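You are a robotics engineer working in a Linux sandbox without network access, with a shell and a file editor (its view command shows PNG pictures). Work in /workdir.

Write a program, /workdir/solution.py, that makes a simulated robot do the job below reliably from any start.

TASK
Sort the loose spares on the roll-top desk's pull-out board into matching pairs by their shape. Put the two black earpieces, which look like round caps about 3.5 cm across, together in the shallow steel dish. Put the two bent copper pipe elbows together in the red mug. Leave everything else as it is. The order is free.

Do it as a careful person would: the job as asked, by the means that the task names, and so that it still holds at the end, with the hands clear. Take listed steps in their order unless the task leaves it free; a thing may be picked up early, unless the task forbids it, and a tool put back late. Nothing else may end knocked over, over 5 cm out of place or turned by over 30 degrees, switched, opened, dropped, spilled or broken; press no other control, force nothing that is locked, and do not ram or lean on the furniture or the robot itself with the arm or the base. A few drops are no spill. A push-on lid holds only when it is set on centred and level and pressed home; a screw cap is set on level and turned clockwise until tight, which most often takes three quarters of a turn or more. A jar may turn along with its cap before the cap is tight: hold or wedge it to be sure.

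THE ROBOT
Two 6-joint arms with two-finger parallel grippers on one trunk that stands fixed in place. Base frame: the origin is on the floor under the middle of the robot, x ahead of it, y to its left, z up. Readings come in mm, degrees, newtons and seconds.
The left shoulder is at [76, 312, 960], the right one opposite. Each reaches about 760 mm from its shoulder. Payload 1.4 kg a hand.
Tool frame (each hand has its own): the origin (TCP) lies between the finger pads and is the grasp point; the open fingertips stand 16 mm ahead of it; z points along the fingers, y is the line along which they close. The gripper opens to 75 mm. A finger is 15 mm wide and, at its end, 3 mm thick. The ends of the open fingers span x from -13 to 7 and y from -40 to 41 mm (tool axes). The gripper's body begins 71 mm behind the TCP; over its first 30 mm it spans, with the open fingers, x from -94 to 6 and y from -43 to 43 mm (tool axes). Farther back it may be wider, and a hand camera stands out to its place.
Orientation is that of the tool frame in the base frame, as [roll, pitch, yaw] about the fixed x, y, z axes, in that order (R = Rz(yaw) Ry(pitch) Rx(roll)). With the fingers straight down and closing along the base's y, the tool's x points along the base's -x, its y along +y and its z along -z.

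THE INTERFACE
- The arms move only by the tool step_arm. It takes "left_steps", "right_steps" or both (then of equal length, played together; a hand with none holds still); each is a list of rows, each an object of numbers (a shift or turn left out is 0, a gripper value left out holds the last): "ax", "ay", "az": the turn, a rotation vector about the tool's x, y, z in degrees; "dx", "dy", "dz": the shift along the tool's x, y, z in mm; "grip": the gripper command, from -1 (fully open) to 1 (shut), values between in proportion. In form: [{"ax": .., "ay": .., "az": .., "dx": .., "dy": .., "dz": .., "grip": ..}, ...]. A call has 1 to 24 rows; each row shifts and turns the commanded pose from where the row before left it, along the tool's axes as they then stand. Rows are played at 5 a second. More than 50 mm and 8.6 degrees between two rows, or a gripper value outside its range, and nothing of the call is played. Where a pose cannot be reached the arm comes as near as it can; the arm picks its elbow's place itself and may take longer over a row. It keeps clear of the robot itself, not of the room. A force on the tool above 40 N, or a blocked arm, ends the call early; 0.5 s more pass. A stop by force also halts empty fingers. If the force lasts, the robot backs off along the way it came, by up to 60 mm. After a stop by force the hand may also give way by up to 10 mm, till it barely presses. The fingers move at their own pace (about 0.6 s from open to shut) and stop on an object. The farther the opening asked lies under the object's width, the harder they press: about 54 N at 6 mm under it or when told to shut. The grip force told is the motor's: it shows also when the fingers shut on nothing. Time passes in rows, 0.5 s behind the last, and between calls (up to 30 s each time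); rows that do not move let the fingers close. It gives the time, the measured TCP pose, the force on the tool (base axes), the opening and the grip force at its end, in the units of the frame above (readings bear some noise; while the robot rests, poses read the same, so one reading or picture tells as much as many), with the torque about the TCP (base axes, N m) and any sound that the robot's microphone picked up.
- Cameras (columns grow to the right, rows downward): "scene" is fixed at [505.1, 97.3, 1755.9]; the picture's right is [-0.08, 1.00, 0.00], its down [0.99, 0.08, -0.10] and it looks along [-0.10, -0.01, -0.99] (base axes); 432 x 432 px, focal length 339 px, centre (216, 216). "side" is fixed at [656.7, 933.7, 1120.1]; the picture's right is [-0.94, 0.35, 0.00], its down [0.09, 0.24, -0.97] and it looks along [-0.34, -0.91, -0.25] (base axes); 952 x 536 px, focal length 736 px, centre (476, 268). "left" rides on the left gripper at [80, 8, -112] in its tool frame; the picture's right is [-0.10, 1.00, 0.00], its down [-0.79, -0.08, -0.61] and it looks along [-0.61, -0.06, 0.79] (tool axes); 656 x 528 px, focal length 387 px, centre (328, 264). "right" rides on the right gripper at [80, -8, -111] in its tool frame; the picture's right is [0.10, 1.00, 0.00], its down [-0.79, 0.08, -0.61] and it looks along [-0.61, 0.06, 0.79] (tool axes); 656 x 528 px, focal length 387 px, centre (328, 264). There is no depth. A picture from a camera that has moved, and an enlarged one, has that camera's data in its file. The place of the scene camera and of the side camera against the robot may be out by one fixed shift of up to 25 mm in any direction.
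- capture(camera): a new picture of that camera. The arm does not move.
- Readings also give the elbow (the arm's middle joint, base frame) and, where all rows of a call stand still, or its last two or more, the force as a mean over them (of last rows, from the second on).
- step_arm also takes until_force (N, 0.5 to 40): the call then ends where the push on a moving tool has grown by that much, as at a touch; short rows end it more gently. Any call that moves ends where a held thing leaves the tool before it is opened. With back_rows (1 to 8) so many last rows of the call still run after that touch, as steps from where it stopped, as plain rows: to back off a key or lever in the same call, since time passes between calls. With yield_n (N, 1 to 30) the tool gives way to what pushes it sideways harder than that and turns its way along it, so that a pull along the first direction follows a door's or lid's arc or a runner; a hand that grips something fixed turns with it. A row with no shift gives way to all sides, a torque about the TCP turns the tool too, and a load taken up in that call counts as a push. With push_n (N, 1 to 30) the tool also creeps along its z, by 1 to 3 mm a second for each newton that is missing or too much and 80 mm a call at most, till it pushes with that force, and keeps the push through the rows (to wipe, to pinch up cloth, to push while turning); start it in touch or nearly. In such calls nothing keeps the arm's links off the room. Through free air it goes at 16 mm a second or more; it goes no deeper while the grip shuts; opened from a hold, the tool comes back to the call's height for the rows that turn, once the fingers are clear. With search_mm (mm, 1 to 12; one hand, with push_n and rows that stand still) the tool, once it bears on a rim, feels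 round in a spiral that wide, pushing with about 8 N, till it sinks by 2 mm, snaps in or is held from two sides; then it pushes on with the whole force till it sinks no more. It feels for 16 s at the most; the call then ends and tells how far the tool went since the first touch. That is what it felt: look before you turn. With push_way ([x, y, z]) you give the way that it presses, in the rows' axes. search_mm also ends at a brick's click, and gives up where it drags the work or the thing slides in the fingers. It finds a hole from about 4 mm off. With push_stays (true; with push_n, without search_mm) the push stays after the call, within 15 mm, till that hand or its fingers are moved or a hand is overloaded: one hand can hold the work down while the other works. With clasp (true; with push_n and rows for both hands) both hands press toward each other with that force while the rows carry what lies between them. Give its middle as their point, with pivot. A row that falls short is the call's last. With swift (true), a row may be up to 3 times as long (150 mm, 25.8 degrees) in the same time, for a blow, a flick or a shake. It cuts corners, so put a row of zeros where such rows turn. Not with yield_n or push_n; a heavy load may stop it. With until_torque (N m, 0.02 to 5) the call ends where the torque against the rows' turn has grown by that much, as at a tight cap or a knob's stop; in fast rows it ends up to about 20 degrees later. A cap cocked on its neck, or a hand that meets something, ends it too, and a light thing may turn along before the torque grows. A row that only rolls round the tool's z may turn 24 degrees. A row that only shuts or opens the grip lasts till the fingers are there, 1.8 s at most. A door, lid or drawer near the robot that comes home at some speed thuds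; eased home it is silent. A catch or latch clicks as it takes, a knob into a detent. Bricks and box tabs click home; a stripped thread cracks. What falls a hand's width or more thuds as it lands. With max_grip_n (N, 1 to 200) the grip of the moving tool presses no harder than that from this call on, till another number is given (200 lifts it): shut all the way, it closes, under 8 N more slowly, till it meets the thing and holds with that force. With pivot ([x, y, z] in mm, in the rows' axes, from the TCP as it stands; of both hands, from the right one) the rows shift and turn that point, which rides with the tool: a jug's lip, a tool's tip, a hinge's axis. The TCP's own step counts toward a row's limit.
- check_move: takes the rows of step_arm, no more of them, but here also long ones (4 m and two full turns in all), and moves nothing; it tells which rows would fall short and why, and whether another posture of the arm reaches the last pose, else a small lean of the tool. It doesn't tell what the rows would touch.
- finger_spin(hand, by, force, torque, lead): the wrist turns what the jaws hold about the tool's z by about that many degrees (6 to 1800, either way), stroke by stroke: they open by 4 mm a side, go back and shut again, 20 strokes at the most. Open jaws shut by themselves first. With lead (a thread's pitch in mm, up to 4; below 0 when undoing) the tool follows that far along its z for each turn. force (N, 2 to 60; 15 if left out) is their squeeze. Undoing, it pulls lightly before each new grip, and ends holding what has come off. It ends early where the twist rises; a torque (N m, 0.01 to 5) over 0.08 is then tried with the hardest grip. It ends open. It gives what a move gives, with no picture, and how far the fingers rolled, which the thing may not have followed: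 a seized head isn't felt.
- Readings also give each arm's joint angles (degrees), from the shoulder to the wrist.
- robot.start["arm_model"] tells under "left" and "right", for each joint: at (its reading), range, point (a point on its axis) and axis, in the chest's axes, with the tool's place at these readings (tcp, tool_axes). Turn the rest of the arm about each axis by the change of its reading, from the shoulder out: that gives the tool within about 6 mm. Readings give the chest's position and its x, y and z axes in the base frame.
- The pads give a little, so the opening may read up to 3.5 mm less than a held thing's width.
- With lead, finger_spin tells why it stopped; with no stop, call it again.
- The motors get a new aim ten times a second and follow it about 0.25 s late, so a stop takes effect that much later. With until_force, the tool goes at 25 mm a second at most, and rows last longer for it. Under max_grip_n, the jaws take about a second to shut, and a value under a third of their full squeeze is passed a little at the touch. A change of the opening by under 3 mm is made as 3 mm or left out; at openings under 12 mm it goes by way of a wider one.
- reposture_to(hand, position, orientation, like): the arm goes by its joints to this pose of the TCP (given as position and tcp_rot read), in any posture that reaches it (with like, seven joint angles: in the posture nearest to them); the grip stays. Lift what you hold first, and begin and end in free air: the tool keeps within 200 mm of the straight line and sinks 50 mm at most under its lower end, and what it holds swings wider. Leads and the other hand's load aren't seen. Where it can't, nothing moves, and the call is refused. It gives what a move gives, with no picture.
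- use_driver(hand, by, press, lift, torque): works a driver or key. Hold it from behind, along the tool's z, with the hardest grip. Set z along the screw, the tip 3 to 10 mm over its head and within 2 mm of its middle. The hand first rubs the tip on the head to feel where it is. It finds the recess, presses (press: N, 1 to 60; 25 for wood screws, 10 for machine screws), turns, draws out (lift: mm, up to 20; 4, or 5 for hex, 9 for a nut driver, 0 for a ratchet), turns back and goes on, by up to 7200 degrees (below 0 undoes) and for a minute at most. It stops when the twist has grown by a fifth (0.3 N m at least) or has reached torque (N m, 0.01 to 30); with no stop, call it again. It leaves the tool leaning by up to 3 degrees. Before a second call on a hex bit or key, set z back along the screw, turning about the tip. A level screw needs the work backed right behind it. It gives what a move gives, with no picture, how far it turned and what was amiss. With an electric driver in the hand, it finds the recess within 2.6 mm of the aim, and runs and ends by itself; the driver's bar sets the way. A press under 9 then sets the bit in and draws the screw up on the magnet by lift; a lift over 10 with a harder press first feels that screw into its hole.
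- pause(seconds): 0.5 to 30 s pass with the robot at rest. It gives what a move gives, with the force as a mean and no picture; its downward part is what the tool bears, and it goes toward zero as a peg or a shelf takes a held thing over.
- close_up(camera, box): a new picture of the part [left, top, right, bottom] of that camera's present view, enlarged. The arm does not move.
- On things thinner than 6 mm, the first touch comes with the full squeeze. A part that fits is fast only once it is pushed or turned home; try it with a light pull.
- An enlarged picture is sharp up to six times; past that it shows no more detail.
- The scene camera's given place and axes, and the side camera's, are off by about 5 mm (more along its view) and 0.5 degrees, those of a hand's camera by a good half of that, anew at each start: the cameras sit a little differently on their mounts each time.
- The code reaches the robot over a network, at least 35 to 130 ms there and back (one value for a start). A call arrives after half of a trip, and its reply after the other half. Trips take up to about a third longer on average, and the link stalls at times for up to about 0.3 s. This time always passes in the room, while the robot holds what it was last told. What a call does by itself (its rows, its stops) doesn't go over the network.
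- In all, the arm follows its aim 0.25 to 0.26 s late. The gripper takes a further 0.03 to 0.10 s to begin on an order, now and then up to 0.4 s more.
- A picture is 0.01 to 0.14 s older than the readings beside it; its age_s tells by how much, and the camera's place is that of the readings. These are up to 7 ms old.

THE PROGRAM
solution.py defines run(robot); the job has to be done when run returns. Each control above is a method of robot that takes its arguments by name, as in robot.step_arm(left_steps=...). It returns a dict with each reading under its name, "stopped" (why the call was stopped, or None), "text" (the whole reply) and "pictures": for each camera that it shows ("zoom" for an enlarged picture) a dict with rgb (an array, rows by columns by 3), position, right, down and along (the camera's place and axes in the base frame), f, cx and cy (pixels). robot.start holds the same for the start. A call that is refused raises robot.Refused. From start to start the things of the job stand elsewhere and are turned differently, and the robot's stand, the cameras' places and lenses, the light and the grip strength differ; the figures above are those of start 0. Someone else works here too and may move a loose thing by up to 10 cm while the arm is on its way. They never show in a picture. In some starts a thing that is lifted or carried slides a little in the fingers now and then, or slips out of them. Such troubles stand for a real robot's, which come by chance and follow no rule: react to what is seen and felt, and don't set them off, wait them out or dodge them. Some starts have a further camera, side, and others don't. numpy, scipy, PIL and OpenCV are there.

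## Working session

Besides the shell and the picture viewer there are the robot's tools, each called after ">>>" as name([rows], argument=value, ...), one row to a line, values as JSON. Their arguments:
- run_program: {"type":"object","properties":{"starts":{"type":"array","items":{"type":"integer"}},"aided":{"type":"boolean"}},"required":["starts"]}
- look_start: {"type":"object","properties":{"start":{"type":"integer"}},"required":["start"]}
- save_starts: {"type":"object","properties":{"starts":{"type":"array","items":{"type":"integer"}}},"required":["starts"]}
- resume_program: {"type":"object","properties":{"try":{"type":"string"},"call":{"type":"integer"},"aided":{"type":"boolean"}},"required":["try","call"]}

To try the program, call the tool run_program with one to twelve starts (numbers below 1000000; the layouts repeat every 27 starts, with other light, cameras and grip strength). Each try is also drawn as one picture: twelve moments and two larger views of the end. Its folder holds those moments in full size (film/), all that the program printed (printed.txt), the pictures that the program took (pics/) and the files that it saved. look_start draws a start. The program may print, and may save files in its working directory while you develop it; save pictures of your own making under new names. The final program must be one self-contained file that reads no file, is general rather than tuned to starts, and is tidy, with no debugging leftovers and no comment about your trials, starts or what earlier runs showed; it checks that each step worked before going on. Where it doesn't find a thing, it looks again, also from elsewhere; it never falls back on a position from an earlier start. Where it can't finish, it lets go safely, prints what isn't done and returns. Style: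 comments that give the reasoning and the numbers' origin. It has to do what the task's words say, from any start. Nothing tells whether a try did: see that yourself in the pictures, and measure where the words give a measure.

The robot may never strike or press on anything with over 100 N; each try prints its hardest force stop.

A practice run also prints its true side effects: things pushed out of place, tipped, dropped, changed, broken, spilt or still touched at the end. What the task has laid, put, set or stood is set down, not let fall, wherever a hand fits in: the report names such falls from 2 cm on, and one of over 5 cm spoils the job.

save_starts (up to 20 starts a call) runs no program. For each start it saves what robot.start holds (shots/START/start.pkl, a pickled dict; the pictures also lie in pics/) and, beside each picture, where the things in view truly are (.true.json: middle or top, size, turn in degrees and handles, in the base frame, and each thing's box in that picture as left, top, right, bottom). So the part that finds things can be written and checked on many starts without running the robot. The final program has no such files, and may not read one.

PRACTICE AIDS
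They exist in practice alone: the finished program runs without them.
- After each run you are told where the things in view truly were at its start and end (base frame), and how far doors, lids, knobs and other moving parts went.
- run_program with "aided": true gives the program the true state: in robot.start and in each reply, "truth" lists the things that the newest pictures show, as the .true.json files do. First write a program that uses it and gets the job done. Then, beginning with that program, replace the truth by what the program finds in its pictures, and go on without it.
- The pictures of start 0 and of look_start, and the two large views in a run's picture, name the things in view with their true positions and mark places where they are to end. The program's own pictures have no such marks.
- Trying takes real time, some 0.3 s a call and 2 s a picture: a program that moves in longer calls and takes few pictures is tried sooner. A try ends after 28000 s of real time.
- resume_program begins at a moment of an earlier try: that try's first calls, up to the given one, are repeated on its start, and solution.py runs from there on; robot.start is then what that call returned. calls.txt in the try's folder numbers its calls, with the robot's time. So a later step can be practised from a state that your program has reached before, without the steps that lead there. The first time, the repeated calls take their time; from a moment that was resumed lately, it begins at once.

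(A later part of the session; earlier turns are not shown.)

```bash
cd /workdir; cat src/e_things.py
```

```text
# ---------------------------------------------------------------- the things
# All sizes were measured in enlarged pictures. A thing's pose is p and R; p is its middle
# (an elbow's: the point where the axes of its legs meet; a container's: the rim's middle).

GLAZE_RED = 1.0  # nothing but the mug is this red


class Thing:
    """A shape whose outline can be fitted to a picture.

    In its true place the outline scores 0.7 to 1. It has to score least_score to count as
    still there, and sure_score, more than chance gives anywhere, to count as newly found.
    The leeway is how far a hand picture is expected to show it off. A spare that has
    fallen may rest rolled about its x axis by one of the angles in rolls.
    """

    leeway = (1.5, 1.5, 1.0)

    def __init__(self, p, yaw=0.0, roll=0.0):
        self.p, self.R, self.roll, self.score = np.array(p, float), rot(2, yaw) @ rot(0, roll), roll, 0.0

    @property
    def yaw(self):
        return float(np.degrees(np.arctan2(self.R[1, 0], self.R[0, 0])))

    @property
    def middle(self):
        return self.p

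    def surface(self):
        return placed(self.points, self.p, self.R)

    def bodies(self):
        """Convex parts that cover it."""
        return [self.surface()]

    def overlaps(self, other):
        """Things can't lie 6 mm deep in each other: such a pair is two fits to one thing."""
        return other.distance(self.surface()).min() < -6 or norm(self.middle - other.middle) < 15

    def match(self, view, p, R, gap):
        """How well the picture shows the outline at these poses (up to 1), and the part in sight."""
        edge, outward = self.outline(view.pos, p, R)
        inside = view.sample(edge - gap * outward, view.red, view.grey, view.free)
        outside = view.sample(edge + gap * outward, view.red, view.grey, view.free)
        counted = norm(outward) > 0
        weight = inside[2] * outside[2] * counted / np.maximum(counted.sum(-1, keepdims=True), 1)
        evidence = np.tanh(self.contrast(inside[0] - outside[0], inside[1] - outside[1], outside[0] > GLAZE_RED))
        seen = weight.sum(1)
        return (evidence * weight).sum(1) / np.maximum(seen, 0.4), seen

    def in_sight(self, view):
        return self.match(view, self.p[None], self.R[None], 2.5)[1][0]

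    def fitted(self, view, reach, yaw_reach):
        """A copy at the best place within reach mm and yaw_reach degrees, at the same height."""
        def score(x, gap):
            return self.match(view, self.p + x * (1, 1, 0), rot(2, x[:, 2]) @ self.R, gap)[0]

        shifts = np.arange(-reach, reach + 0.1, 3.0)
        coarse = combinations(shifts, shifts, np.arange(-yaw_reach, yaw_reach + 0.1, 15))
        x = coarse[np.argmax(score(coarse, 3.0))]
        x, _ = climb(lambda x: score(x, 2.5), x, (2, 2, 8 * bool(yaw_reach)), 2)
        x, best = climb(lambda x: score(x, 1.3), x, (1, 1, 4 * bool(yaw_reach)), 3)
        found = copy.copy(self)
        found.p, found.R, found.score = self.p + x * (1, 1, 0), rot(2, x[2]) @ self.R, best
        return found

    def settled(self, view, shifts, axis, pivot):
        """A copy that has slid along the shifts (rows of mm) and turned about the axis to fit the picture.

        Small moves are preferred: one picture tells little about a move along the line of sight.
        """
        def poses(x):
            R = turn(x[:, -1:] * axis)
            return pivot + x[:, :-1] @ shifts + R @ (self.p - pivot), R @ self.R

        def score(x, gap):
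            return self.match(view, *poses(x), gap)[0] - 0.02 * norm(x) ** 2

        coarse = combinations(*[np.arange(-3, 3.1, 0.75)] * (len(shifts) + 1))
        x, best = climb(lambda x: score(x, 1.5), coarse[np.argmax(score(coarse, 2.5))], [0.4] * coarse.shape[1], 3)
        found = copy.copy(self)
        (found.p,), (found.R,) = poses(x[None])
        found.score = best
        return found


class Elbow(Thing):
    """An 18 mm pipe. Its legs run along x and y and end 31 mm from where their axes meet."""

    name = "copper elbow"
    radius, leg, bend = 9.0, 31.0, 11.0
    span = 33.0
    rolls = (90, 45, 135)  # one leg stands up, or leans on something
    grip_force = 35.0  # copper takes it, and it keeps the overhanging leg from swinging down
    narrower = 7.0     # than planned, in a good grip: twice the give of the pads
    least_score, sure_score = 0.48, 0.6
    tolerated_tilt = 10.0  # of the closing line; the lower finger then still gets under the pipe's middle
    _angles = np.radians([0, 22.5, 45, 67.5, 90])
    axis = np.array([(x, 0, 0) for x in (31, 27, 23, 19, 15)]
                    + list(np.column_stack([11 - 11 * np.sin(_angles), 11 - 11 * np.cos(_angles), 0 * _angles]))
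                    + [(0, y, 0) for y in (15, 19, 23, 27, 31)], float)
    along = unit(np.gradient(axis, axis=0))
    _round = ring(radius, radius, 0, 8)
    points = (axis[::2, None] + _round[:, :1] * np.cross(along, UP)[::2, None] + _round[:, 1:2] * UP).reshape(-1, 3)

    @property
    def middle(self):
        return self.p + self.R @ (8, 8, 0)

    @property
    def holds(self):
        """Ways to hold it: point, direction of closing, width, cost.

        Across either leg, or along a lying one from its flat end to the back of the bend,
        which leaves less room for error.
        """
        holds = [(22, 0, 0, 90, 18, 0), (0, 22, 0, 0, 18, 0), (11, 4, 0, 0, 40, 3), (4, 11, 0, 90, 40, 3)]
        return np.array(holds[:3] if self.roll else holds)

    def outline(self, eye, p, R):
        axis, along = placed(self.axis, p, R), placed(self.along, 0 * p, R)
        sight = unit(axis - eye)
        side = unit(np.cross(along, sight))
        edge, outward = [axis[:, 1:-1] + s * self.radius * side[:, 1:-1] for s in (1, -1)], []
        outward += [side[:, 1:-1], -side[:, 1:-1]]
        for end, sign in ((0, -1), (-1, 1)):
            # Of an end's circle, the half that bulges out in the picture belongs to the outline.
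            tip = sign * along[:, end]
            out = unit(tip - sight[:, end] * (tip * sight[:, end]).sum(-1, keepdims=True))
            bulge = np.cross(tip, side[:, end])
            bulge = bulge * np.sign((bulge * out).sum(-1, keepdims=True))
            across = np.array([-0.7, -0.35, 0, 0.35, 0.7])[:, None]
            edge.append(axis[:, end, None] + self.radius * (across * side[:, end, None]
                                                            + np.sqrt(1 - across ** 2) * bulge[:, None]))
            outward.append(np.repeat(out[:, None], len(across), 1))
        edge, outward = np.concatenate(edge, 1), np.concatenate(outward, 1)
        # In a low view one leg stands before the other; edges with pipe just outside them don't count.
        rays, inner = unit(edge + 2 * outward - eye), axis[:, 2:-2] - eye
        passing = (norm(inner)[:, None] ** 2 - (rays @ np.swapaxes(inner, 1, 2)) ** 2).min(-1)
        return edge, outward * (passing > self.radius ** 2)[..., None]

    @staticmethod
    def contrast(red, grey, on_glaze):
        """Copper is redder than all around it but the mug's glaze."""
        return np.where(on_glaze, -red, red) / 0.2

    def distance(self, points):
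        x, y, z = np.moveaxis((points - self.p) @ self.R, -1, 0)
        far, near = np.maximum(x, y), np.minimum(x, y)
        in_bend = np.hypot(x - self.bend, y - self.bend) - self.bend
        radial = np.hypot(np.where(far < self.bend, in_bend, near), z) - self.radius
        return box_distance(radial, far - self.leg)


class Earpiece(Thing):
    """An oval barrel, 45 by 35 mm and 25 mm high, long along x, with a 13 mm button on top."""

    name = "earpiece"
    half_height, span = 12.5, 23.0
    # An oval held at its ends tends to twist out, so that way costs more.
    holds = np.array([(0, 0, -2, 90, 35, 0), (0, 0, -2, 0, 45, 4)])
    rolls = (180,)     # upside down, where the button does not show
    grip_force = 20.0  # plenty for its weight, and gentle on plastic
    narrower = 13.0    # on its side it is 10 mm narrower than upright
    tolerated_tilt = 16.0
    least_score, sure_score = 0.52, 0.6
    # Width (as a share of the widest) against height.
    profile = ((0.72, -12.5), (0.92, -8.0), (1.0, -2.5), (0.9, 4.0), (0.72, 9.5), (0.35, 12.5))
    points = np.concatenate([ring(22.5 * width, 17.5 * width, z, 16) for width, z in profile])

    def outline(self, eye, p, R):
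        sight = unit(p - eye)
        side = unit(np.cross(sight, (1.0, 0.3, 0.2)))
        circle = ring(1, 1, 0, 28)
        outward = circle[:, :1] * side[:, None] + circle[:, 1:2] * np.cross(sight, side)[:, None]
        # The outline passes through the farthest point of the body in each direction.
        n = outward @ R
        width, height = np.array(self.profile).T
        oval = np.hypot(22.5 * n[..., 0], 17.5 * n[..., 1]) + 1e-6
        level = np.argmax(oval[..., None] * width + n[..., 2:] * height, -1)
        farthest = np.stack([22.5 ** 2 * n[..., 0] * width[level] / oval,
                             17.5 ** 2 * n[..., 1] * width[level] / oval, height[level]], -1)
        # From above the button is lighter than the body, so its edge counts with the sides swapped.
        button = ring(1, 1, 0, 12)
        inward = placed(-button, 0 * p, R) * ((sight * R[..., 2]).sum(-1) < -0.8)[:, None, None]
        return (np.concatenate([placed(farthest, p, R), placed(6.5 * button + self.half_height * UP, p, R)], 1),
                np.concatenate([outward, inward], 1))

    @staticmethod
    def contrast(red, grey, on_glaze):
        return np.abs(red) / 0.12 - grey / 0.4

    def distance(self, points):
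        x, y, z = np.moveaxis((points - self.p) @ self.R, -1, 0)
        width, height = np.array(self.profile).T
        level = np.hypot(x / 22.5, y / 17.5) + 1e-6
        radial = np.hypot(x, y) * (1 - np.interp(z, height, width) / level)
        return box_distance(radial, np.abs(z) - self.half_height)


class Container(Thing):
    """Round, open at the top, and found by its rim."""

    least_score, sure_score, leeway = 0.6, 0.72, (3.0, 3.0, 3.0)

    def outline(self, eye, p, R):
        outward = ring(1, 1, 0, 60)
        return p[:, None] + self.sighted_radius * outward, outward

    def off_axis(self, points):
        return norm((points - self.p)[..., :2])

    def cuts(self, spare):
        """How far the spare would reach through the wall at its foot."""
        beyond = self.off_axis(spare.surface()) - self.foot_radius
        return min(beyond.max(), -beyond.min())


class Dish(Container):
    name = "steel dish"
    height, span, sighted_radius, foot_radius = 42.0, 77.0, 75.0, 66.0
    points = np.concatenate([ring(76, 76, 0), ring(68, 68, -height)])

    @property
    def floor(self):
        return self.p[2] - 28.5

    @staticmethod
    def contrast(red, grey, on_glaze):
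        return np.abs(red) / 0.12 + np.abs(grey) / 0.6

    def distance(self, points):
        """To the wall, which flares from 64 mm radius at the foot to 74 mm at the rim."""
        z = points[..., 2] - self.p[2]
        radius = np.interp(z, (-self.height, 0), (64, 74))
        return box_distance(np.abs(self.off_axis(points) - radius) - 2.5, z)


class Mug(Container):
    """Its x axis points along the handle. The edge sighted is that of the white inside."""

    name = "red mug"
    height, span, sighted_radius, foot_radius, inner_radius = 96.0, 81.0, 37.7, 40.0, 34.5
    points = np.concatenate([ring(41, 41, 0), ring(43, 43, -height)])
    handle = combinations((38, 80), (-9, 9), (-8, -80))
    loop = np.array([(x, y, z) for x, z in ((47, -18), (54, -17), (61, -19), (67, -24), (71, -32), (72, -42), (69, -53),
                                            (63, -63), (55, -71), (47, -76)) for y in (-4, 0, 4)])

    @property
    def floor(self):
        return self.p[2] - self.height + 9

    def bodies(self):
        return [self.surface(), placed(self.handle, self.p, self.R)]

    def outline(self, eye, p, R):
        """Edges with the red glaze on their outer side: the lip where it faces the eye, and the two flanks."""
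        edge, outward = super().outline(eye, p, R)
        facing = ((outward + UP) * unit(eye - edge)).sum(-1, keepdims=True) > 0.45
        edges, ways = [edge], [(outward - 0.8 * UP) * facing]
        towards = (eye - p) * (1, 1, 0)
        cosine = np.minimum(41 / norm(towards), 1)[:, None]
        for side in (1, -1):
            flank = cosine * unit(towards) + side * np.sqrt(1 - cosine ** 2) * np.cross(UP, unit(towards))
            edges.append((p + 41 * flank)[:, None] - np.arange(6, 31, 6)[:, None] * UP)
            ways.append(np.repeat((-flank * (cosine < 0.6))[:, None], 5, 1))
        return np.concatenate(edges, 1), np.concatenate(ways, 1)

    @staticmethod
    def contrast(red, grey, on_glaze):
        return -red / 0.3

    def distance(self, points):
        x, y, z = np.moveaxis((points - self.p) @ self.R, -1, 0)
        # The mug may stand 4 degrees aslant on the mat's edge, so the wall thickens downward.
        wall = box_distance(np.abs(np.hypot(x, y) - 37.5) - 2.5 + 0.04 * np.minimum(z, 0), z - 1)
        return np.minimum(wall, box_distance(np.abs(x - 59) - 21, np.abs(y) - 9, z + 8))


class Clutter(Thing):
    """A thing that has to stay: the box around its patch, as high as the highest of the tools."""

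    height = 18.0

    def __init__(self, patch):
        centre, size, yaw = cv2.minAreaRect(patch[:, :2].astype(np.float32))
        super().__init__((*centre, patch[0, 2]), yaw)
        self.half = np.array([*size, self.height]) / 2 + 1
        self.points, self.span = combinations(*[(-1, 1)] * 3) * self.half, norm(self.half)

    def distance(self, points):
        return box_distance(*np.moveaxis(np.abs((points - self.p) @ self.R) - self.half, -1, 0))


def box_distance(*sides):
    """Signed distance to the region where all the given signed distances are negative."""
    outside = np.sqrt(sum(np.maximum(side, 0) ** 2 for side in sides))
    deepest = sides[0]
    for side in sides[1:]:
        deepest = np.maximum(deepest, side)
    return outside + np.minimum(deepest, 0)


def peaks(score, points, lowest, apart, count):
    """The points of the highest scores above lowest, at least apart mm from each other."""
    score, found = score.copy(), []
    while len(found) < count and score.max() > lowest:
        found.append(points.reshape(-1, 3)[np.argmax(score)])
        score[norm(points - found[-1]) < apart] = lowest
    return found


def mean_in(image, outer, inner=0):
    """The image's mean over a disc or ring around each pixel."""
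    kernel = disc(outer).astype(np.float32)
    if inner:
        kernel -= np.pad(disc(inner), int(outer) - int(inner))
    return cv2.filter2D(image.astype(np.float32), -1, kernel / kernel.sum(), borderType=cv2.BORDER_CONSTANT)


def surest(things):
    sure = [thing for thing in things if thing.score > thing.sure_score]
    return max(sure, key=lambda thing: thing.score, default=None)


def hiding(view, *bodies):
    """A copy of the view in which the pixels that these convex bodies cover don't count."""
    view = copy.copy(view)
    view.free = view.free.copy()
    for body in bodies:
        fill_hull(view.free, view.project(body), 0)
    return view


def behind(view, container, point):
    """A copy of the view without the part of the container that stands before the point."""
    nearer = container.surface()[norm(container.surface() - view.pos) < norm(point - view.pos)]
    return hiding(view, nearer) if len(nearer) and container.off_axis(point) > container.sighted_radius else view


def what_is_new(view, earlier):
    """Where a picture from above has become redder or darker, as it does where a spare has landed."""
    change = np.maximum(view.red - earlier.red, 0) / 0.15 + np.maximum(earlier.grey - view.grey, 0) / 0.4
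    return grown(shrunk(change * earlier.free > 1, 3), 8)


class Finder:
    """Finds the things anywhere on the board, in a picture of any camera whose pose is right.

    Colour gives a few candidates, and the fit of the outline decides. mat_red and mat_grey
    are the mat's levels in this picture, against which the colours are judged. A spare
    has to score higher than usual by the caution, and to lie in the pixels of the focus.
    """

    STEP = 2.0

    def __init__(self, board, view, mat_red, mat_grey, caution=0.0):
        self.board, self.view, self.mat_red, self.mat_grey = board, view, mat_red, mat_grey
        self.wood, self.caution, self.focus = board.wood_red - board.mat_red, caution, view.free > 0

    def layer(self, view, height):
        """The picture laid out on a level plane over the board."""
        points = self.board.point(plane_grid(np.array([150, self.board.width / 2, height]), 190, 270, self.STEP))
        red, grey, free = view.sample(points, view.red, view.grey, view.free * self.focus)
        return points, red - self.mat_red, grey - self.mat_grey, free > 0.99

    def dish(self):
        points, red, _, free = self.layer(self.view, MAT_THICKNESS + Dish.height)
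        steel = free * ramp(red, 0.02, 0.08) * ramp(red, 0.42, 0.32)
        score = mean_in(steel, 35) - mean_in(steel, 46, 40)
        return surest([Dish(p).fitted(self.view, 18, 0) for p in peaks(score, points, 0.15, 30, 3)])

    def mug(self):
        points, red, _, free = self.layer(self.view, Mug.height)
        glaze = free * ramp(red, 0.55, 0.85)
        # A red ring around a white one; the middle is left out, as it may show copper.
        score = mean_in(glaze, 22, 19) * mean_in(free * ramp(red, 0.42, 0.32), 18, 15) ** 2
        mug = surest([Mug(p).fitted(self.view, 9, 0) for p in peaks(score, points, 0.02, 14, 8)])
        if mug:
            # The handle is where its loop shows the most glaze beside the mug's own body, or
            # else where the body would hide it.
            view, yaws = hiding(self.view, placed(mug.points * (1.1, 1.1, 1), mug.p, mug.R)), np.arange(0, 360, 4)
            glaze, = view.sample(placed(mug.loop, mug.p[None], rot(2, yaws)),
                                 np.where(view.free > 0, view.glaze(), np.float32(0.25)))
            mug.R = rot(2, yaws[np.argmax(glaze.sum(1))])
        return mug

    def elbows(self, dish, mug):
        view = hiding(self.view, *mug.bodies())
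        points, red, _, free = self.layer(view, Elbow.radius)
        on_board = self.board.inside(points) > -10
        around = cv2.medianBlur((255 * ramp(np.where(free, red, self.wood), 0, 1)).astype(np.uint8), 31) / 255
        copper = (free & on_board & (red > 0.45)) * ramp(red - around, 0.08, 0.25)
        found = [self.best_fit(Elbow, view, seed, dish, mug, range(0, 360, 45))
                 for seed in peaks(mean_in(copper, 9), points, 0.12, 25, 6)]
        glaze, = view.sample(points, view.glaze())
        return self.believed(found, points, free * ramp(red, 0.3, 0.5) * (1 - glaze), dish)

    def earpieces(self, dish, mug):
        view = hiding(self.view, mug.surface())
        points, red, grey, free = self.layer(view, Earpiece.half_height + MAT_THICKNESS)
        on_board = self.board.inside(points) > -5
        black = (free & on_board) * ramp(red, 0.02, 0.08) * ramp(red, 0.45, 0.35) * ramp(grey, 0.15, -0.15)
        found = [self.best_fit(Earpiece, view, seed, dish, mug, range(0, 180, 45))
                 for seed in peaks(mean_in(black, 8), points, 0.4, 22, 6)]
        return self.believed(found, points, black, dish)

    def best_fit(self, kind, view, seed, dish, mug, yaws):
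        """The spare that fits best near the seed: lying flat, or else rolled, which needs a better score.

        A scrap of outline is easily matched, so a fit counts in full only if most of it is in sight.
        """
        view, floor, fits = behind(view, dish, seed), self.board.surface_height(seed, dish), []
        for roll in (0, *kind.rolls):
            for yaw in yaws:
                spare = kind(np.zeros(3), yaw, roll)
                spare.p = np.append((seed - spare.middle)[:2], floor - spare.surface()[:, 2].min())
                spare = spare.fitted(view, 15, 15)
                spare.score *= min(spare.in_sight(view) / 0.85, 1)
                spare.score -= 0.1 * bool(roll) + 0.05 * max(dish.cuts(spare) - 4, mug.cuts(spare) - 4, 0)
                fits.append(spare)
            best = max(fits, key=lambda spare: spare.score)
            if best.score > 0.8:
                break
        return best

    def believed(self, spares, points, colour, dish):
        """The fitted spares that are more than a chance likeness and filled with the right colour, the surest first."""
        for spare in spares:
            filled = colour[spare.distance(points * (1, 1, 0) + spare.p[2] * UP) < -3]
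            spare.score *= min(filled.sum() / max(0.7 * filled.size, 1), 1)
            if isinstance(spare, Earpiece) and dish.off_axis(spare.p) < dish.sighted_radius:
                spare.score += 0.16  # black on steel differs in brightness only, and scores that much less
        sure = [spare for spare in spares if spare.score > spare.sure_score + self.caution
                and dish.distance(spare.p) > 6]  # the dark inside of the dish's wall can pass for an earpiece
        return sorted(sure, key=lambda spare: -spare.score)

    def copper_in(self, mug):
        """Where copper shows through the mug's mouth, on a millimetre grid."""
        points = plane_grid(mug.p, 40, 40, 1.0)
        red, free = self.view.sample(points, self.view.red, self.view.free)
        return (red - self.mat_red > 0.5) & (free > 0.99) & (mug.off_axis(points) < mug.inner_radius - 2)

    def clutter(self, known):
        """Whatever else lies there: patches over a centimetre wide that are neither mat nor wood."""
        view = hiding(self.view, *[body for thing in known for body in thing.bodies()])
        points, red, _, free = self.layer(view, Clutter.height / 2)
        other = (red > 0.07) & (red < self.wood - 0.13) & shrunk(free, 1) & (self.board.inside(points) > 1)
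        count, labels, stats, _ = cv2.connectedComponentsWithStats(grown(shrunk(other, 2), 2).astype(np.uint8))
        return [Clutter(points[labels == i]) for i in range(1, count) if stats[i, cv2.CC_STAT_AREA] > 50]
```

```bash
cd /workdir; cat src/g_chart.py src/h_plan.py
```

```text
# ---------------------------------------------------------------- where the hand really is

def smoothed(images, weight, sigma):
    """The images blurred, from the weighted pixels alone."""
    return blur(images * weight[..., None], sigma) / (blur(weight, sigma)[..., None] + 1e-3)


def textures(images, weight, sigma):
    """The images' detail of about sigma pixels, at even contrast."""
    images = images - (images * weight[..., None]).sum((0, 1)) / (weight.sum() + 1e-3)
    detail = smoothed(images, weight, sigma) - smoothed(images, weight, 3 * sigma)
    # Detail under about 1 % is the camera's grain and is not raised.
    return detail / np.sqrt(smoothed(detail ** 2, weight, 4 * sigma) + 0.012 ** 2)


class Chart:
    """The bare board as the scene camera shows it, to lay hand pictures over."""

    # From coarse to fine: the grid's step and the size of the detail, in mm.
    LEVELS = ((5.0, 5.0), (2.5, 2.6), (1.2, 1.2))

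    def __init__(self, board, top, things):
        self.board, self.levels = board, []
        self.landmarks = [thing for thing in things if not isinstance(thing, Clutter)]
        self.bodies = [body for thing in things for body in thing.bodies()]
        top = hiding(top, *self.bodies)
        for step, _ in self.LEVELS:
            points = board.point(plane_grid(np.array([128, board.width / 2, 0]), 152, 252, step))
            red, = top.sample(points, top.red)
            points[..., 2] += MAT_THICKNESS * ramp(blur(red, 2 / step) - board.mat_red, 0.3, 0.15)
            colours, free = top.sample(points, blur(np.dstack([top.red, top.grey]), step / 1.5), top.free)
            # The floor beside the board counts only at the coarsest level, where the edges matter most.
            within = (board.inside(points) > (-20 if step > 3 else 3)) & (board.local(points)[..., 0] < DESK_EDGE - 6)
            self.levels.append((points, colours, shrunk(free > 0.99, 3 / step) & within))

    def finder(self, view):
        """A finder for a hand picture, with colour cast and brightness taken from the bare board.

        Its slanting view holds more chance likenesses than that from above.
        """
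        points, colours, valid = self.levels[1]
        own, free = view.sample(points, np.dstack([view.red, view.grey]), hiding(view, *self.bodies).free)
        red, grey = np.median((own - colours)[valid & (free > 0.99)], 0)
        return Finder(self.board, view, self.board.mat_red + red, self.board.mat_grey + grey, caution=0.08)

    def refine(self, view, pivot, level, x, information, rounds):
        """Gauss-Newton steps on the camera's shift and turn x. Returns the score, x and its weight."""
        step, size = self.LEVELS[level]
        points, colours, valid = self.levels[level]
        image = blur(np.dstack([view.red, view.grey]), 0.5 * step)
        change = np.zeros(6)
        for i in range(rounds):
            moved = view.moved(pivot, x)
            if i % 4 == 0:
                sight = points - moved.pos
                sharp = norm(sight) ** 2 / view.f / np.abs(sight[..., 2]) < 2 * size
                free, = moved.sample(points, hiding(moved, *self.bodies).free)
                used = shrunk(free > 0.99, 2) & sharp & valid
                if used.sum() * step ** 2 < 2000:
                    return -1.0, x, 0 * information
                rows, columns = (slice(k.min(), k.max() + 1) for k in np.nonzero(used))
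                used, near = used[rows, columns], points[rows, columns]
            own, free = moved.sample(near, image, view.free)
            weight = (used * free).astype(np.float32)
            both = textures(np.dstack([own, colours[rows, columns]]), weight, size / step)
            own, charted = both[..., :2], both[..., 2:]
            slope = np.stack(np.gradient(own + charted, 2 * step, axis=(0, 1)), -1)[used] @ self.board.R[:, :2].T
            # A move of the camera slides what a pixel shows along its line of sight back onto the board.
            sight = (near[used] - moved.pos)[:, None]
            slope[..., 2] = -(slope * sight).sum(-1) / sight[..., 2]
            lever = near[used][:, None] - pivot - x[:3]
            J = np.concatenate([slope, np.radians(np.cross(lever, slope))], -1).reshape(-1, 6)
            # Patches that don't match (glare, shadows, things that were moved) count less.
            unlike = smoothed((own - charted) ** 2, weight, 4 * size / step)
            trust = (weight[..., None] / (0.3 + unlike) ** 2)[used].reshape(-1, 1) * (step / size) ** 2 / 100
            H = J.T @ (J * trust)
            # Grain makes the slopes seem steeper and the steps too short; momentum makes up for it.
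            pull = np.linalg.solve(H + information, (J * trust).T @ (own - charted)[used].ravel() - information @ x)
            change = 1.3 * pull + 0.7 * change * (pull @ H @ change > 0)
            x = x + change
            if i > 2 and norm(change * (1, 1, 1, 4, 4, 4)) < 0.08 * step:
                break
        score = ((own * charted).sum(-1) * weight).sum() / (weight.sum() + 3000 / step ** 2)
        return float(score), x, H

    def register(self, view, pivot, covariance):
        """The camera's shift and turn about the pivot that lay its picture best over the chart."""
        information = np.linalg.inv(covariance)

        def merit(fit):
            score, x, _ = fit
            moved = view.moved(pivot, x)
            outlines = [thing.match(moved, thing.p[None], thing.R[None], 2.5) for thing in self.landmarks]
            return score + 0.15 * sum(match[0] * seen[0] for match, seen in outlines) - 0.005 * x @ information @ x

        draws = np.random.default_rng(0).normal(size=(31 if np.trace(covariance[:3, :3]) > 7 ** 2 else 5, 6))
        guesses = [np.zeros(6), *draws @ np.linalg.cholesky(covariance).T]
        for level, rounds, kept in ((0, 16, 4), (1, 24, 2), (2, 24, 1)):
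            fits = [self.refine(view, pivot, level, x, information, rounds) for x in guesses]
            fits.sort(key=merit, reverse=True)
            guesses = []
            for _, x, _ in fits:
                if len(guesses) < kept and all(norm((x - other) * (1, 1, 1, 3, 3, 3)) > 3 for other in guesses):
                    guesses.append(x)
        if fits[0][0] > 0:
            # The mat's grid fits nearly as well one line further on; the things' outlines tell which is right.
            hops = GRID_PITCH * combinations((0, -1, 1), (0, -1, 1))[1:] @ self.board.R[:, :2].T
            fits += [self.refine(view, pivot, 2, guesses[0] + (*hop, 0, 0, 0), information, 12) for hop in hops]
        return max(fits, key=merit)


# ---------------------------------------------------------------- planning
# Every flaw of a pose has a cost, 1 being about "just noticeable". Costs add up.

TOO_COSTLY = 30.0
OUT_OF_QUESTION = 1e4
FLOOR_GAP = 1.5  # left under the fingertips: about the error of the corrected readings


class Scene:
    """The things on the board, and how much room they and the desk leave."""

    def __init__(self, board):
        self.board, self.dish, self.mug, self.spares, self.clutter = board, None, None, [], []

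    def add(self, finder, in_mug=0):
        """Adds what the finder's picture shows and is not known yet; in_mug elbows are not sought."""
        self.dish, self.mug = self.dish or finder.dish(), self.mug or finder.mug()
        if not (self.dish and self.mug):
            return  # their shadows and colours could pass for spares
        for spare in finder.elbows(self.dish, self.mug) + finder.earpieces(self.dish, self.mug):
            if self.missing(type(spare), in_mug) and not any(spare.overlaps(other) for other in self.spares):
                self.spares.append(spare)
                self.clutter = [thing for thing in self.clutter if norm(thing.p - spare.middle) > 15]

    def all_of(self, kind):
        return [spare for spare in self.spares if isinstance(spare, kind)]

    def missing(self, kind, in_mug):
        return 2 - len(self.all_of(kind)) - in_mug * (kind is Elbow)

    def loose(self):
        """The spares that are still to be sorted."""
        return self.all_of(Elbow) + [spare for spare in self.all_of(Earpiece)
                                     if self.dish.off_axis(spare.p) > self.dish.sighted_radius - 8]

    def things(self):
        return [thing for thing in (self.dish, self.mug, *self.spares, *self.clutter) if thing]

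    def without(self, spare):
        scene = copy.copy(self)
        scene.spares = [other for other in self.spares if other is not spare]
        return scene

    def container_of(self, spare):
        return self.mug if isinstance(spare, Elbow) else self.dish

    def desk_distance(self, points):
        """To the desk behind the board; its sizes were measured in pictures from above and the side."""
        x, y, z = np.moveaxis(self.board.local(points), -1, 0)
        top = box_distance(DESK_EDGE + 10 - x, z - 35) - 10       # 45 mm above the board, edge rounded
        side_wall = box_distance(DESK_EDGE + 19 - x, y - 22)       # of the roll top, on the right
        things_on_top = np.minimum(box_distance(DESK_EDGE + 34 - x, z - 65), box_distance(DESK_EDGE + 49 - x, z - 85))
        return np.minimum(np.minimum(top, side_wall), np.minimum(things_on_top, DESK_EDGE + 124 - x))

    def crowding(self, points, wanted, skip=None):
        """The cost of having less than wanted mm around each set of points."""
        cost = short_of(self.desk_distance(points).min(-1), wanted, 1.5)
        for thing in self.things():
            if thing is not skip:
                # Brushing a loose thing does less harm than leaning on a container or the desk.
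                firm = isinstance(thing, Container)
                cost += short_of(room(thing, points, wanted), wanted - 2 * (not firm), 1.5 if firm else 2.5)
        return cost


def room(thing, points, enough):
    """The least distance from each set of points to the thing, where it is less than enough."""
    top = thing.surface()[:, 2].max()
    near = (points[..., 2] < top + enough) & (norm(points[..., :2] - thing.p[:2]) < thing.span + enough)
    distance = np.full(near.shape, float(enough))
    distance[near] = thing.distance(points[near])
    return distance.min(-1)


def orientation(yaw, tilt, lean):
    """Fingers down, leant about the closing line, that line tilted, and all turned about the vertical."""
    return rot(2, yaw) @ rot(0, tilt) @ rot(1, lean) @ FINGERS_DOWN


def way_out(R, share, rise):
    """A straight way up by rise mm, between the vertical (share 0) and back along the fingers (1)."""
    way = UP * (1 - share[..., None]) - R[..., 2] * share[..., None]
    return way * (rise / np.maximum(way[..., 2], 0.5))[..., None]


def strain(arm, p, R):
    """The cost of a pose near the joints' limits, or with the arm so straight that it wavers in height."""
    q = arm.joints(p, R)
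    margin = joint_margin(q)
    # The hand lies near its reading but is turned by degrees, which puts the wrist up to 25 mm
    # farther out: the arm can be at the end of its reach before the readings tell so.
    *_, out, up = wrist_at(arm.hand, forward(arm.hand, q)[0], R)
    slack = UPPER_ARM + norm(FOREARM) - np.hypot(out, up)
    cost = short_of(margin, 8, 4) + short_of(q[..., 2], 42, 14) + short_of(slack, 4, 5)
    return np.where(margin > 2, cost, OUT_OF_QUESTION)


def best_of(candidates, crowding, low, high):
    """Searches candidates(x), which have a first cost; only the promising ones get their crowding added."""
    def cost(x):
        first = candidates(x).cost
        # The noise lets some dearer poses through, in case the cheap ones are all blocked.
        noise = np.random.default_rng(1).uniform(0.2, 1, len(x))
        promising = np.argsort(first * noise)[:1000 if len(x) > 1000 else 300]
        promising = promising[first[promising] < 10 * TOO_COSTLY]
        total = first + OUT_OF_QUESTION
        if len(promising):
            total[promising] = first[promising] + crowding(candidates(x[promising]))
        return total

    x, total = search(cost, low, high)
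    best = SimpleNamespace(**{name: value[0] for name, value in vars(candidates(x[None])).items()})
    best.cost = total
    return best


def plan_grasp(scene, arm, thing, failed):
    """The pose p, R to take the thing at, the opening before, and the way from there to the hover pose.

    Poses like those of the failed grasps cost more, so that a new try is another try.
    """
    shape, heights = arm.shape, thing.surface()[:, 2]
    tips = copy.copy(shape)
    tips.finger = shape.finger[shape.finger[:, 2] > 0]

    def candidates(x):
        which, flip, askew, tilt, lean, slide, depth, share, spare = x.T
        hold = thing.holds[which.astype(int)]
        R = orientation(thing.yaw + hold[:, 3] - 90 + 180 * (flip > 0) + askew, tilt, lean)
        point, width = thing.p + hold[:, :3] @ thing.R.T, hold[:, 4]
        opening = np.minimum(width + spare, FULL_OPENING)
        # The pads go as deep as the floor lets them. The soft arm allows the open fingers to brush it.
        p = point - apply(R, np.column_stack([slide, 0 * slide, depth]))
        lowest = np.einsum("npi,ni->np", tips.fingers(width + spare / 3), R[:, 2]).min(1) + p[:, 2]
        p += UP * np.maximum(heights.min() + FLOOR_GAP - lowest, 0)[:, None] / np.cos(np.radians(tilt))[:, None] ** 2
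        p += R[..., 1] * ((point - p) * R[..., 1]).sum(1, keepdims=True)
        margin = pad_margin(apply(np.swapaxes(R, 1, 2), point - p))
        away = way_out(R, share, np.ptp(heights) + 22)
        cost = (hold[:, 5] + (askew / 14) ** 2 + (tilt / thing.tolerated_tilt) ** 2 + (lean / 45) ** 2
                + short_of(margin, 7.5, 2) + short_of(spare, 22, 8) + strain(arm, p, R) + strain(arm, p + away, R) / 2)
        for other in failed:
            cost += 5 * np.exp(-(norm(p - other.p) / 25) ** 2 - 3 * ((R - other.R) ** 2).sum((1, 2)))
        return SimpleNamespace(p=p, R=R, away=away, opening=opening, width=width, point=point, askew=askew, cost=cost)

    def crowding(c):
        fingers, body = placed(shape.fingers(c.opening), c.p, c.R), placed(shape.body, c.p, c.R)
        way = c.away[:, None]
        both = np.concatenate([fingers, body], 1)
        return (scene.crowding(np.concatenate([both, both + way / 2, both + way], 1), 6, skip=thing)
                + short_of(room(thing, np.concatenate([fingers + way * t for t in (0, 0.12, 0.25, 0.4)], 1), 5), 5, 2)
                + short_of(body[..., 2].min(1) - scene.board.mat_z, 8, 2))

    return best_of(candidates, crowding, (0, -1, -35, -35, -65, -8, 0, 0, 8),
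                   (len(thing.holds) - 0.01, 1, 35, 35, 65, 2, 11, 1, 24))


def carried(thing, grasp, pose=None):
    """A copy of the thing with its pose in the tool frame, after the pads have turned and centred it."""
    p, R = pose or (grasp.p, grasp.R)
    load, swing = copy.copy(thing), rot(2, grasp.askew)
    load.p = (grasp.point - p) @ R * (1, 0, 1) + swing @ (thing.p - grasp.point) @ R
    load.R = R.T @ swing @ thing.R
    return load


def plan_drop(scene, arm, load, opening):
    """The pose in which an elbow is let go: as deep in the mug as the wedge-shaped fingers go."""
    shape, mug = arm.shape, scene.mug

    def candidates(x):
        yaw, tilt, lean, dx, dy, depth, share = x.T
        R = orientation(yaw, tilt, lean)
        p = mug.p + np.column_stack([dx, dy, -depth]) - R @ load.middle
        away = way_out(R, share, np.maximum(depth, 0) + 56)
        # With the closing line tilted, the elbow would stay lying on the lower finger.
        cost = ((tilt / 18) ** 2 + (lean / 60) ** 2 + (dx ** 2 + dy ** 2) / 12 ** 2 + short_of(depth, 40, 20)
                + short_of(depth, 0, 8) + strain(arm, p, R) + strain(arm, p + away, R) / 2)
        return SimpleNamespace(p=p, R=R, away=away, opening=opening + 0 * yaw, cost=cost)

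    def crowding(c):
        own = placed(np.concatenate([shape.fingers(opening), shape.body]), c.p, c.R)
        held, way = placed(load.surface(), c.p, c.R), c.away[:, None]
        points = [own + way * t for t in (0, 0.3, 1)] + [held + way * t for t in (0, 0.2, 0.4, 0.6)]
        return scene.crowding(np.concatenate(points, 1), 6) + short_of(own[..., 2].min(1) - scene.board.mat_z, 8, 2)

    return best_of(candidates, crowding, (-180, -35, -70, -14, -14, -20, 0), (180, 35, 70, 14, 14, 45, 1))


def plan_set_down(scene, arm, load, opening, centre, reach, spot_cost):
    """The pose in which the load rests on the floor much as it did, within reach mm of the centre."""
    shape = arm.shape
    skin = np.concatenate([load.surface(), shape.fingers(opening)])

    def candidates(x):
        yaw, tip_x, tip_y, dx, dy, share = x.T
        R = rot(2, yaw) @ rot(1, tip_y) @ rot(0, load.roll + tip_x) @ load.R.T
        spot = centre + np.column_stack([dx, dy, 0 * dx])
        p = spot - R @ load.middle
        p[:, 2] = centre[2] - (R[:, 2] @ skin.T).min(1)
        fall = p[:, 2] + (R[:, 2] @ load.surface().T).min(1) - centre[2]
        away = way_out(R, share, scene.dish.p[2] + 25 - centre[2])
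        cost = ((tip_x ** 2 + tip_y ** 2) / 16 ** 2 + (fall / 7) ** 2 + spot_cost(spot)
                + strain(arm, p, R) + strain(arm, p + away, R) / 2)
        return SimpleNamespace(p=p, R=R, away=away, opening=opening + 0 * yaw, cost=cost)

    def crowding(c):
        body, way = placed(shape.body, c.p, c.R), c.away[:, None]
        points = np.concatenate([placed(skin, c.p, c.R), body], 1)
        return (scene.crowding(np.concatenate([points + way * t for t in (0, 0.35, 0.7, 1)], 1), 8)
                + short_of(body[..., 2].min(1) - scene.board.mat_z, 8, 2))

    return best_of(candidates, crowding, (-180, -40, -40, -reach[0], -reach[1], 0), (180, 40, 40, *reach, 1))


def plan_release(scene, arm, load, opening):
    if isinstance(load, Elbow):
        return plan_drop(scene, arm, load, opening)
    dish = scene.dish
    # A ring 28 mm from the middle leaves room for the second earpiece and keeps both off the wall.
    return plan_set_down(scene, arm, load, opening, np.array([*dish.p[:2], dish.floor]), (36, 36),
                         lambda spot: ((dish.off_axis(spot) - 28) / 8) ** 2)


def plan_put_back(scene, arm, load, opening, near):
    """A pose to set the load down on a free part of the board, near the given point."""
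    board = scene.board

    def spot_cost(spot):
        return ((norm((spot - near)[:, :2]) / 120) ** 2 + short_of(board.inside(spot), 45, 8)
                + short_of(scene.dish.off_axis(spot), 115, 12) + short_of(scene.mug.off_axis(spot), 90, 12))

    return plan_set_down(scene, arm, load, opening, board.point((DESK_EDGE / 2, board.width / 2, MAT_THICKNESS)),
                         (100, board.width / 2 - 40), spot_cost)


def plan_lookout(scene, arm, target):
    """A pose well above all things that has the target in the clear upper half of the hand picture."""
    sight = arm.camera_R @ unit(np.array([0, -0.2, 1]))
    points = np.concatenate([arm.shape.fingers(FULL_OPENING), arm.shape.body])

    def candidates(x):
        R, distance = orientation(*x.T[:3]), x[:, 3]
        p = target - apply(R, arm.camera_p + sight * distance[:, None])
        # 60 mm over the mug covers the errors of an arm whose readings are not yet corrected.
        cost = (4 * (1 + (R @ sight)[:, 2]) + ((distance - 260) / 100) ** 2 + strain(arm, p, R)
                + short_of(p[:, 2] - scene.board.z, Mug.height + FINGER_TIP + 45, 5))
        if arm.load:
            cost += short_of(scene.board.inside(p), 50, 20)
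        return SimpleNamespace(p=p, R=R, cost=cost)

    return best_of(candidates, lambda c: scene.crowding(placed(points, c.p, c.R), 45),
                   (-180, -25, -50, 200), (180, 25, 50, 450))


def plan_way(scene, arm, goal):
    """Joint angles that lead to the goal: up, across and down.

    A load is carried over the board and no higher than need be, in case it slips.
    """
    start, end = arm.pose()[0], arm.pose(goal)[0]
    if scene is None:
        choices = np.array([(end[2], 0.0)])
    else:
        choices = combinations(scene.board.z + np.array([55, 70, 85, 100, 120, 140, 160, 180, 210, 260]),
                               (0, -30, 30, -60, 60, -100, 100))
    height, bow = choices[:, :1], choices[:, 1:]
    t = np.linspace(0, 1, 31)
    across = ramp(t, 0.1, 0.9)
    level = start + (end - start) * across[:, None]
    wanted = level + (bow * np.sin(np.pi * across))[..., None] * unit(np.cross(end - start, UP))
    wanted[..., 2] += np.maximum(height - level[:, 2], 0) * np.minimum(ramp(t, 0, 0.2), ramp(t, 1, 0.8))

    # The joints turn evenly, and are then drawn onto the wanted line, the wrist as little as may be.
    q = np.tile(arm.q + (goal - arm.q) * across[:, None], (len(choices), 1, 1))
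    ease = np.array([1, 1, 1, 0.7, 0.3, 0])
    low, high = np.minimum(JOINT_LOW + 3, q), np.maximum(JOINT_HIGH - 3, q)
    for _ in range(6):
        J = arm.jacobian(q)[..., :3, :] * ease
        pull = np.linalg.solve(J @ np.swapaxes(J, -1, -2) + 0.3 * np.eye(3), (wanted - arm.pose(q)[0])[..., None])
        q = np.clip(q + ease * (np.swapaxes(J, -1, -2) @ pull)[..., 0], low, high)
    if scene is None:
        return q[0]

    p, R = arm.pose(q)
    own = [arm.shape.fingers(arm.opening), arm.shape.body] + ([arm.load.surface()] if arm.load else [])
    points = placed(np.concatenate(own), p, R)
    # On its way the arm sags by up to 15 mm, and its errors change by up to 8 mm.
    room_wanted = 32 if arm.load else 40 if arm.located else 55
    cost = scene.crowding(points, room_wanted) + short_of(points[..., 2].min(-1) - scene.board.mat_z, 20, 2)
    if arm.load:
        # Counted by the length of the way, or else a high one would seem to leave its crowded ends sooner.
        lengths = (norm(np.gradient(p, axis=1)) + 2) * np.where(t % 1, 1, 0.5)
        cost = cost * lengths / 10 + short_of(scene.board.inside(p), 35, 15)
    return q[np.argmin(cost.mean(1) + (bow[:, 0] / 150) ** 2 + (p[..., 2].mean(1) - scene.board.z) / 40)]
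```

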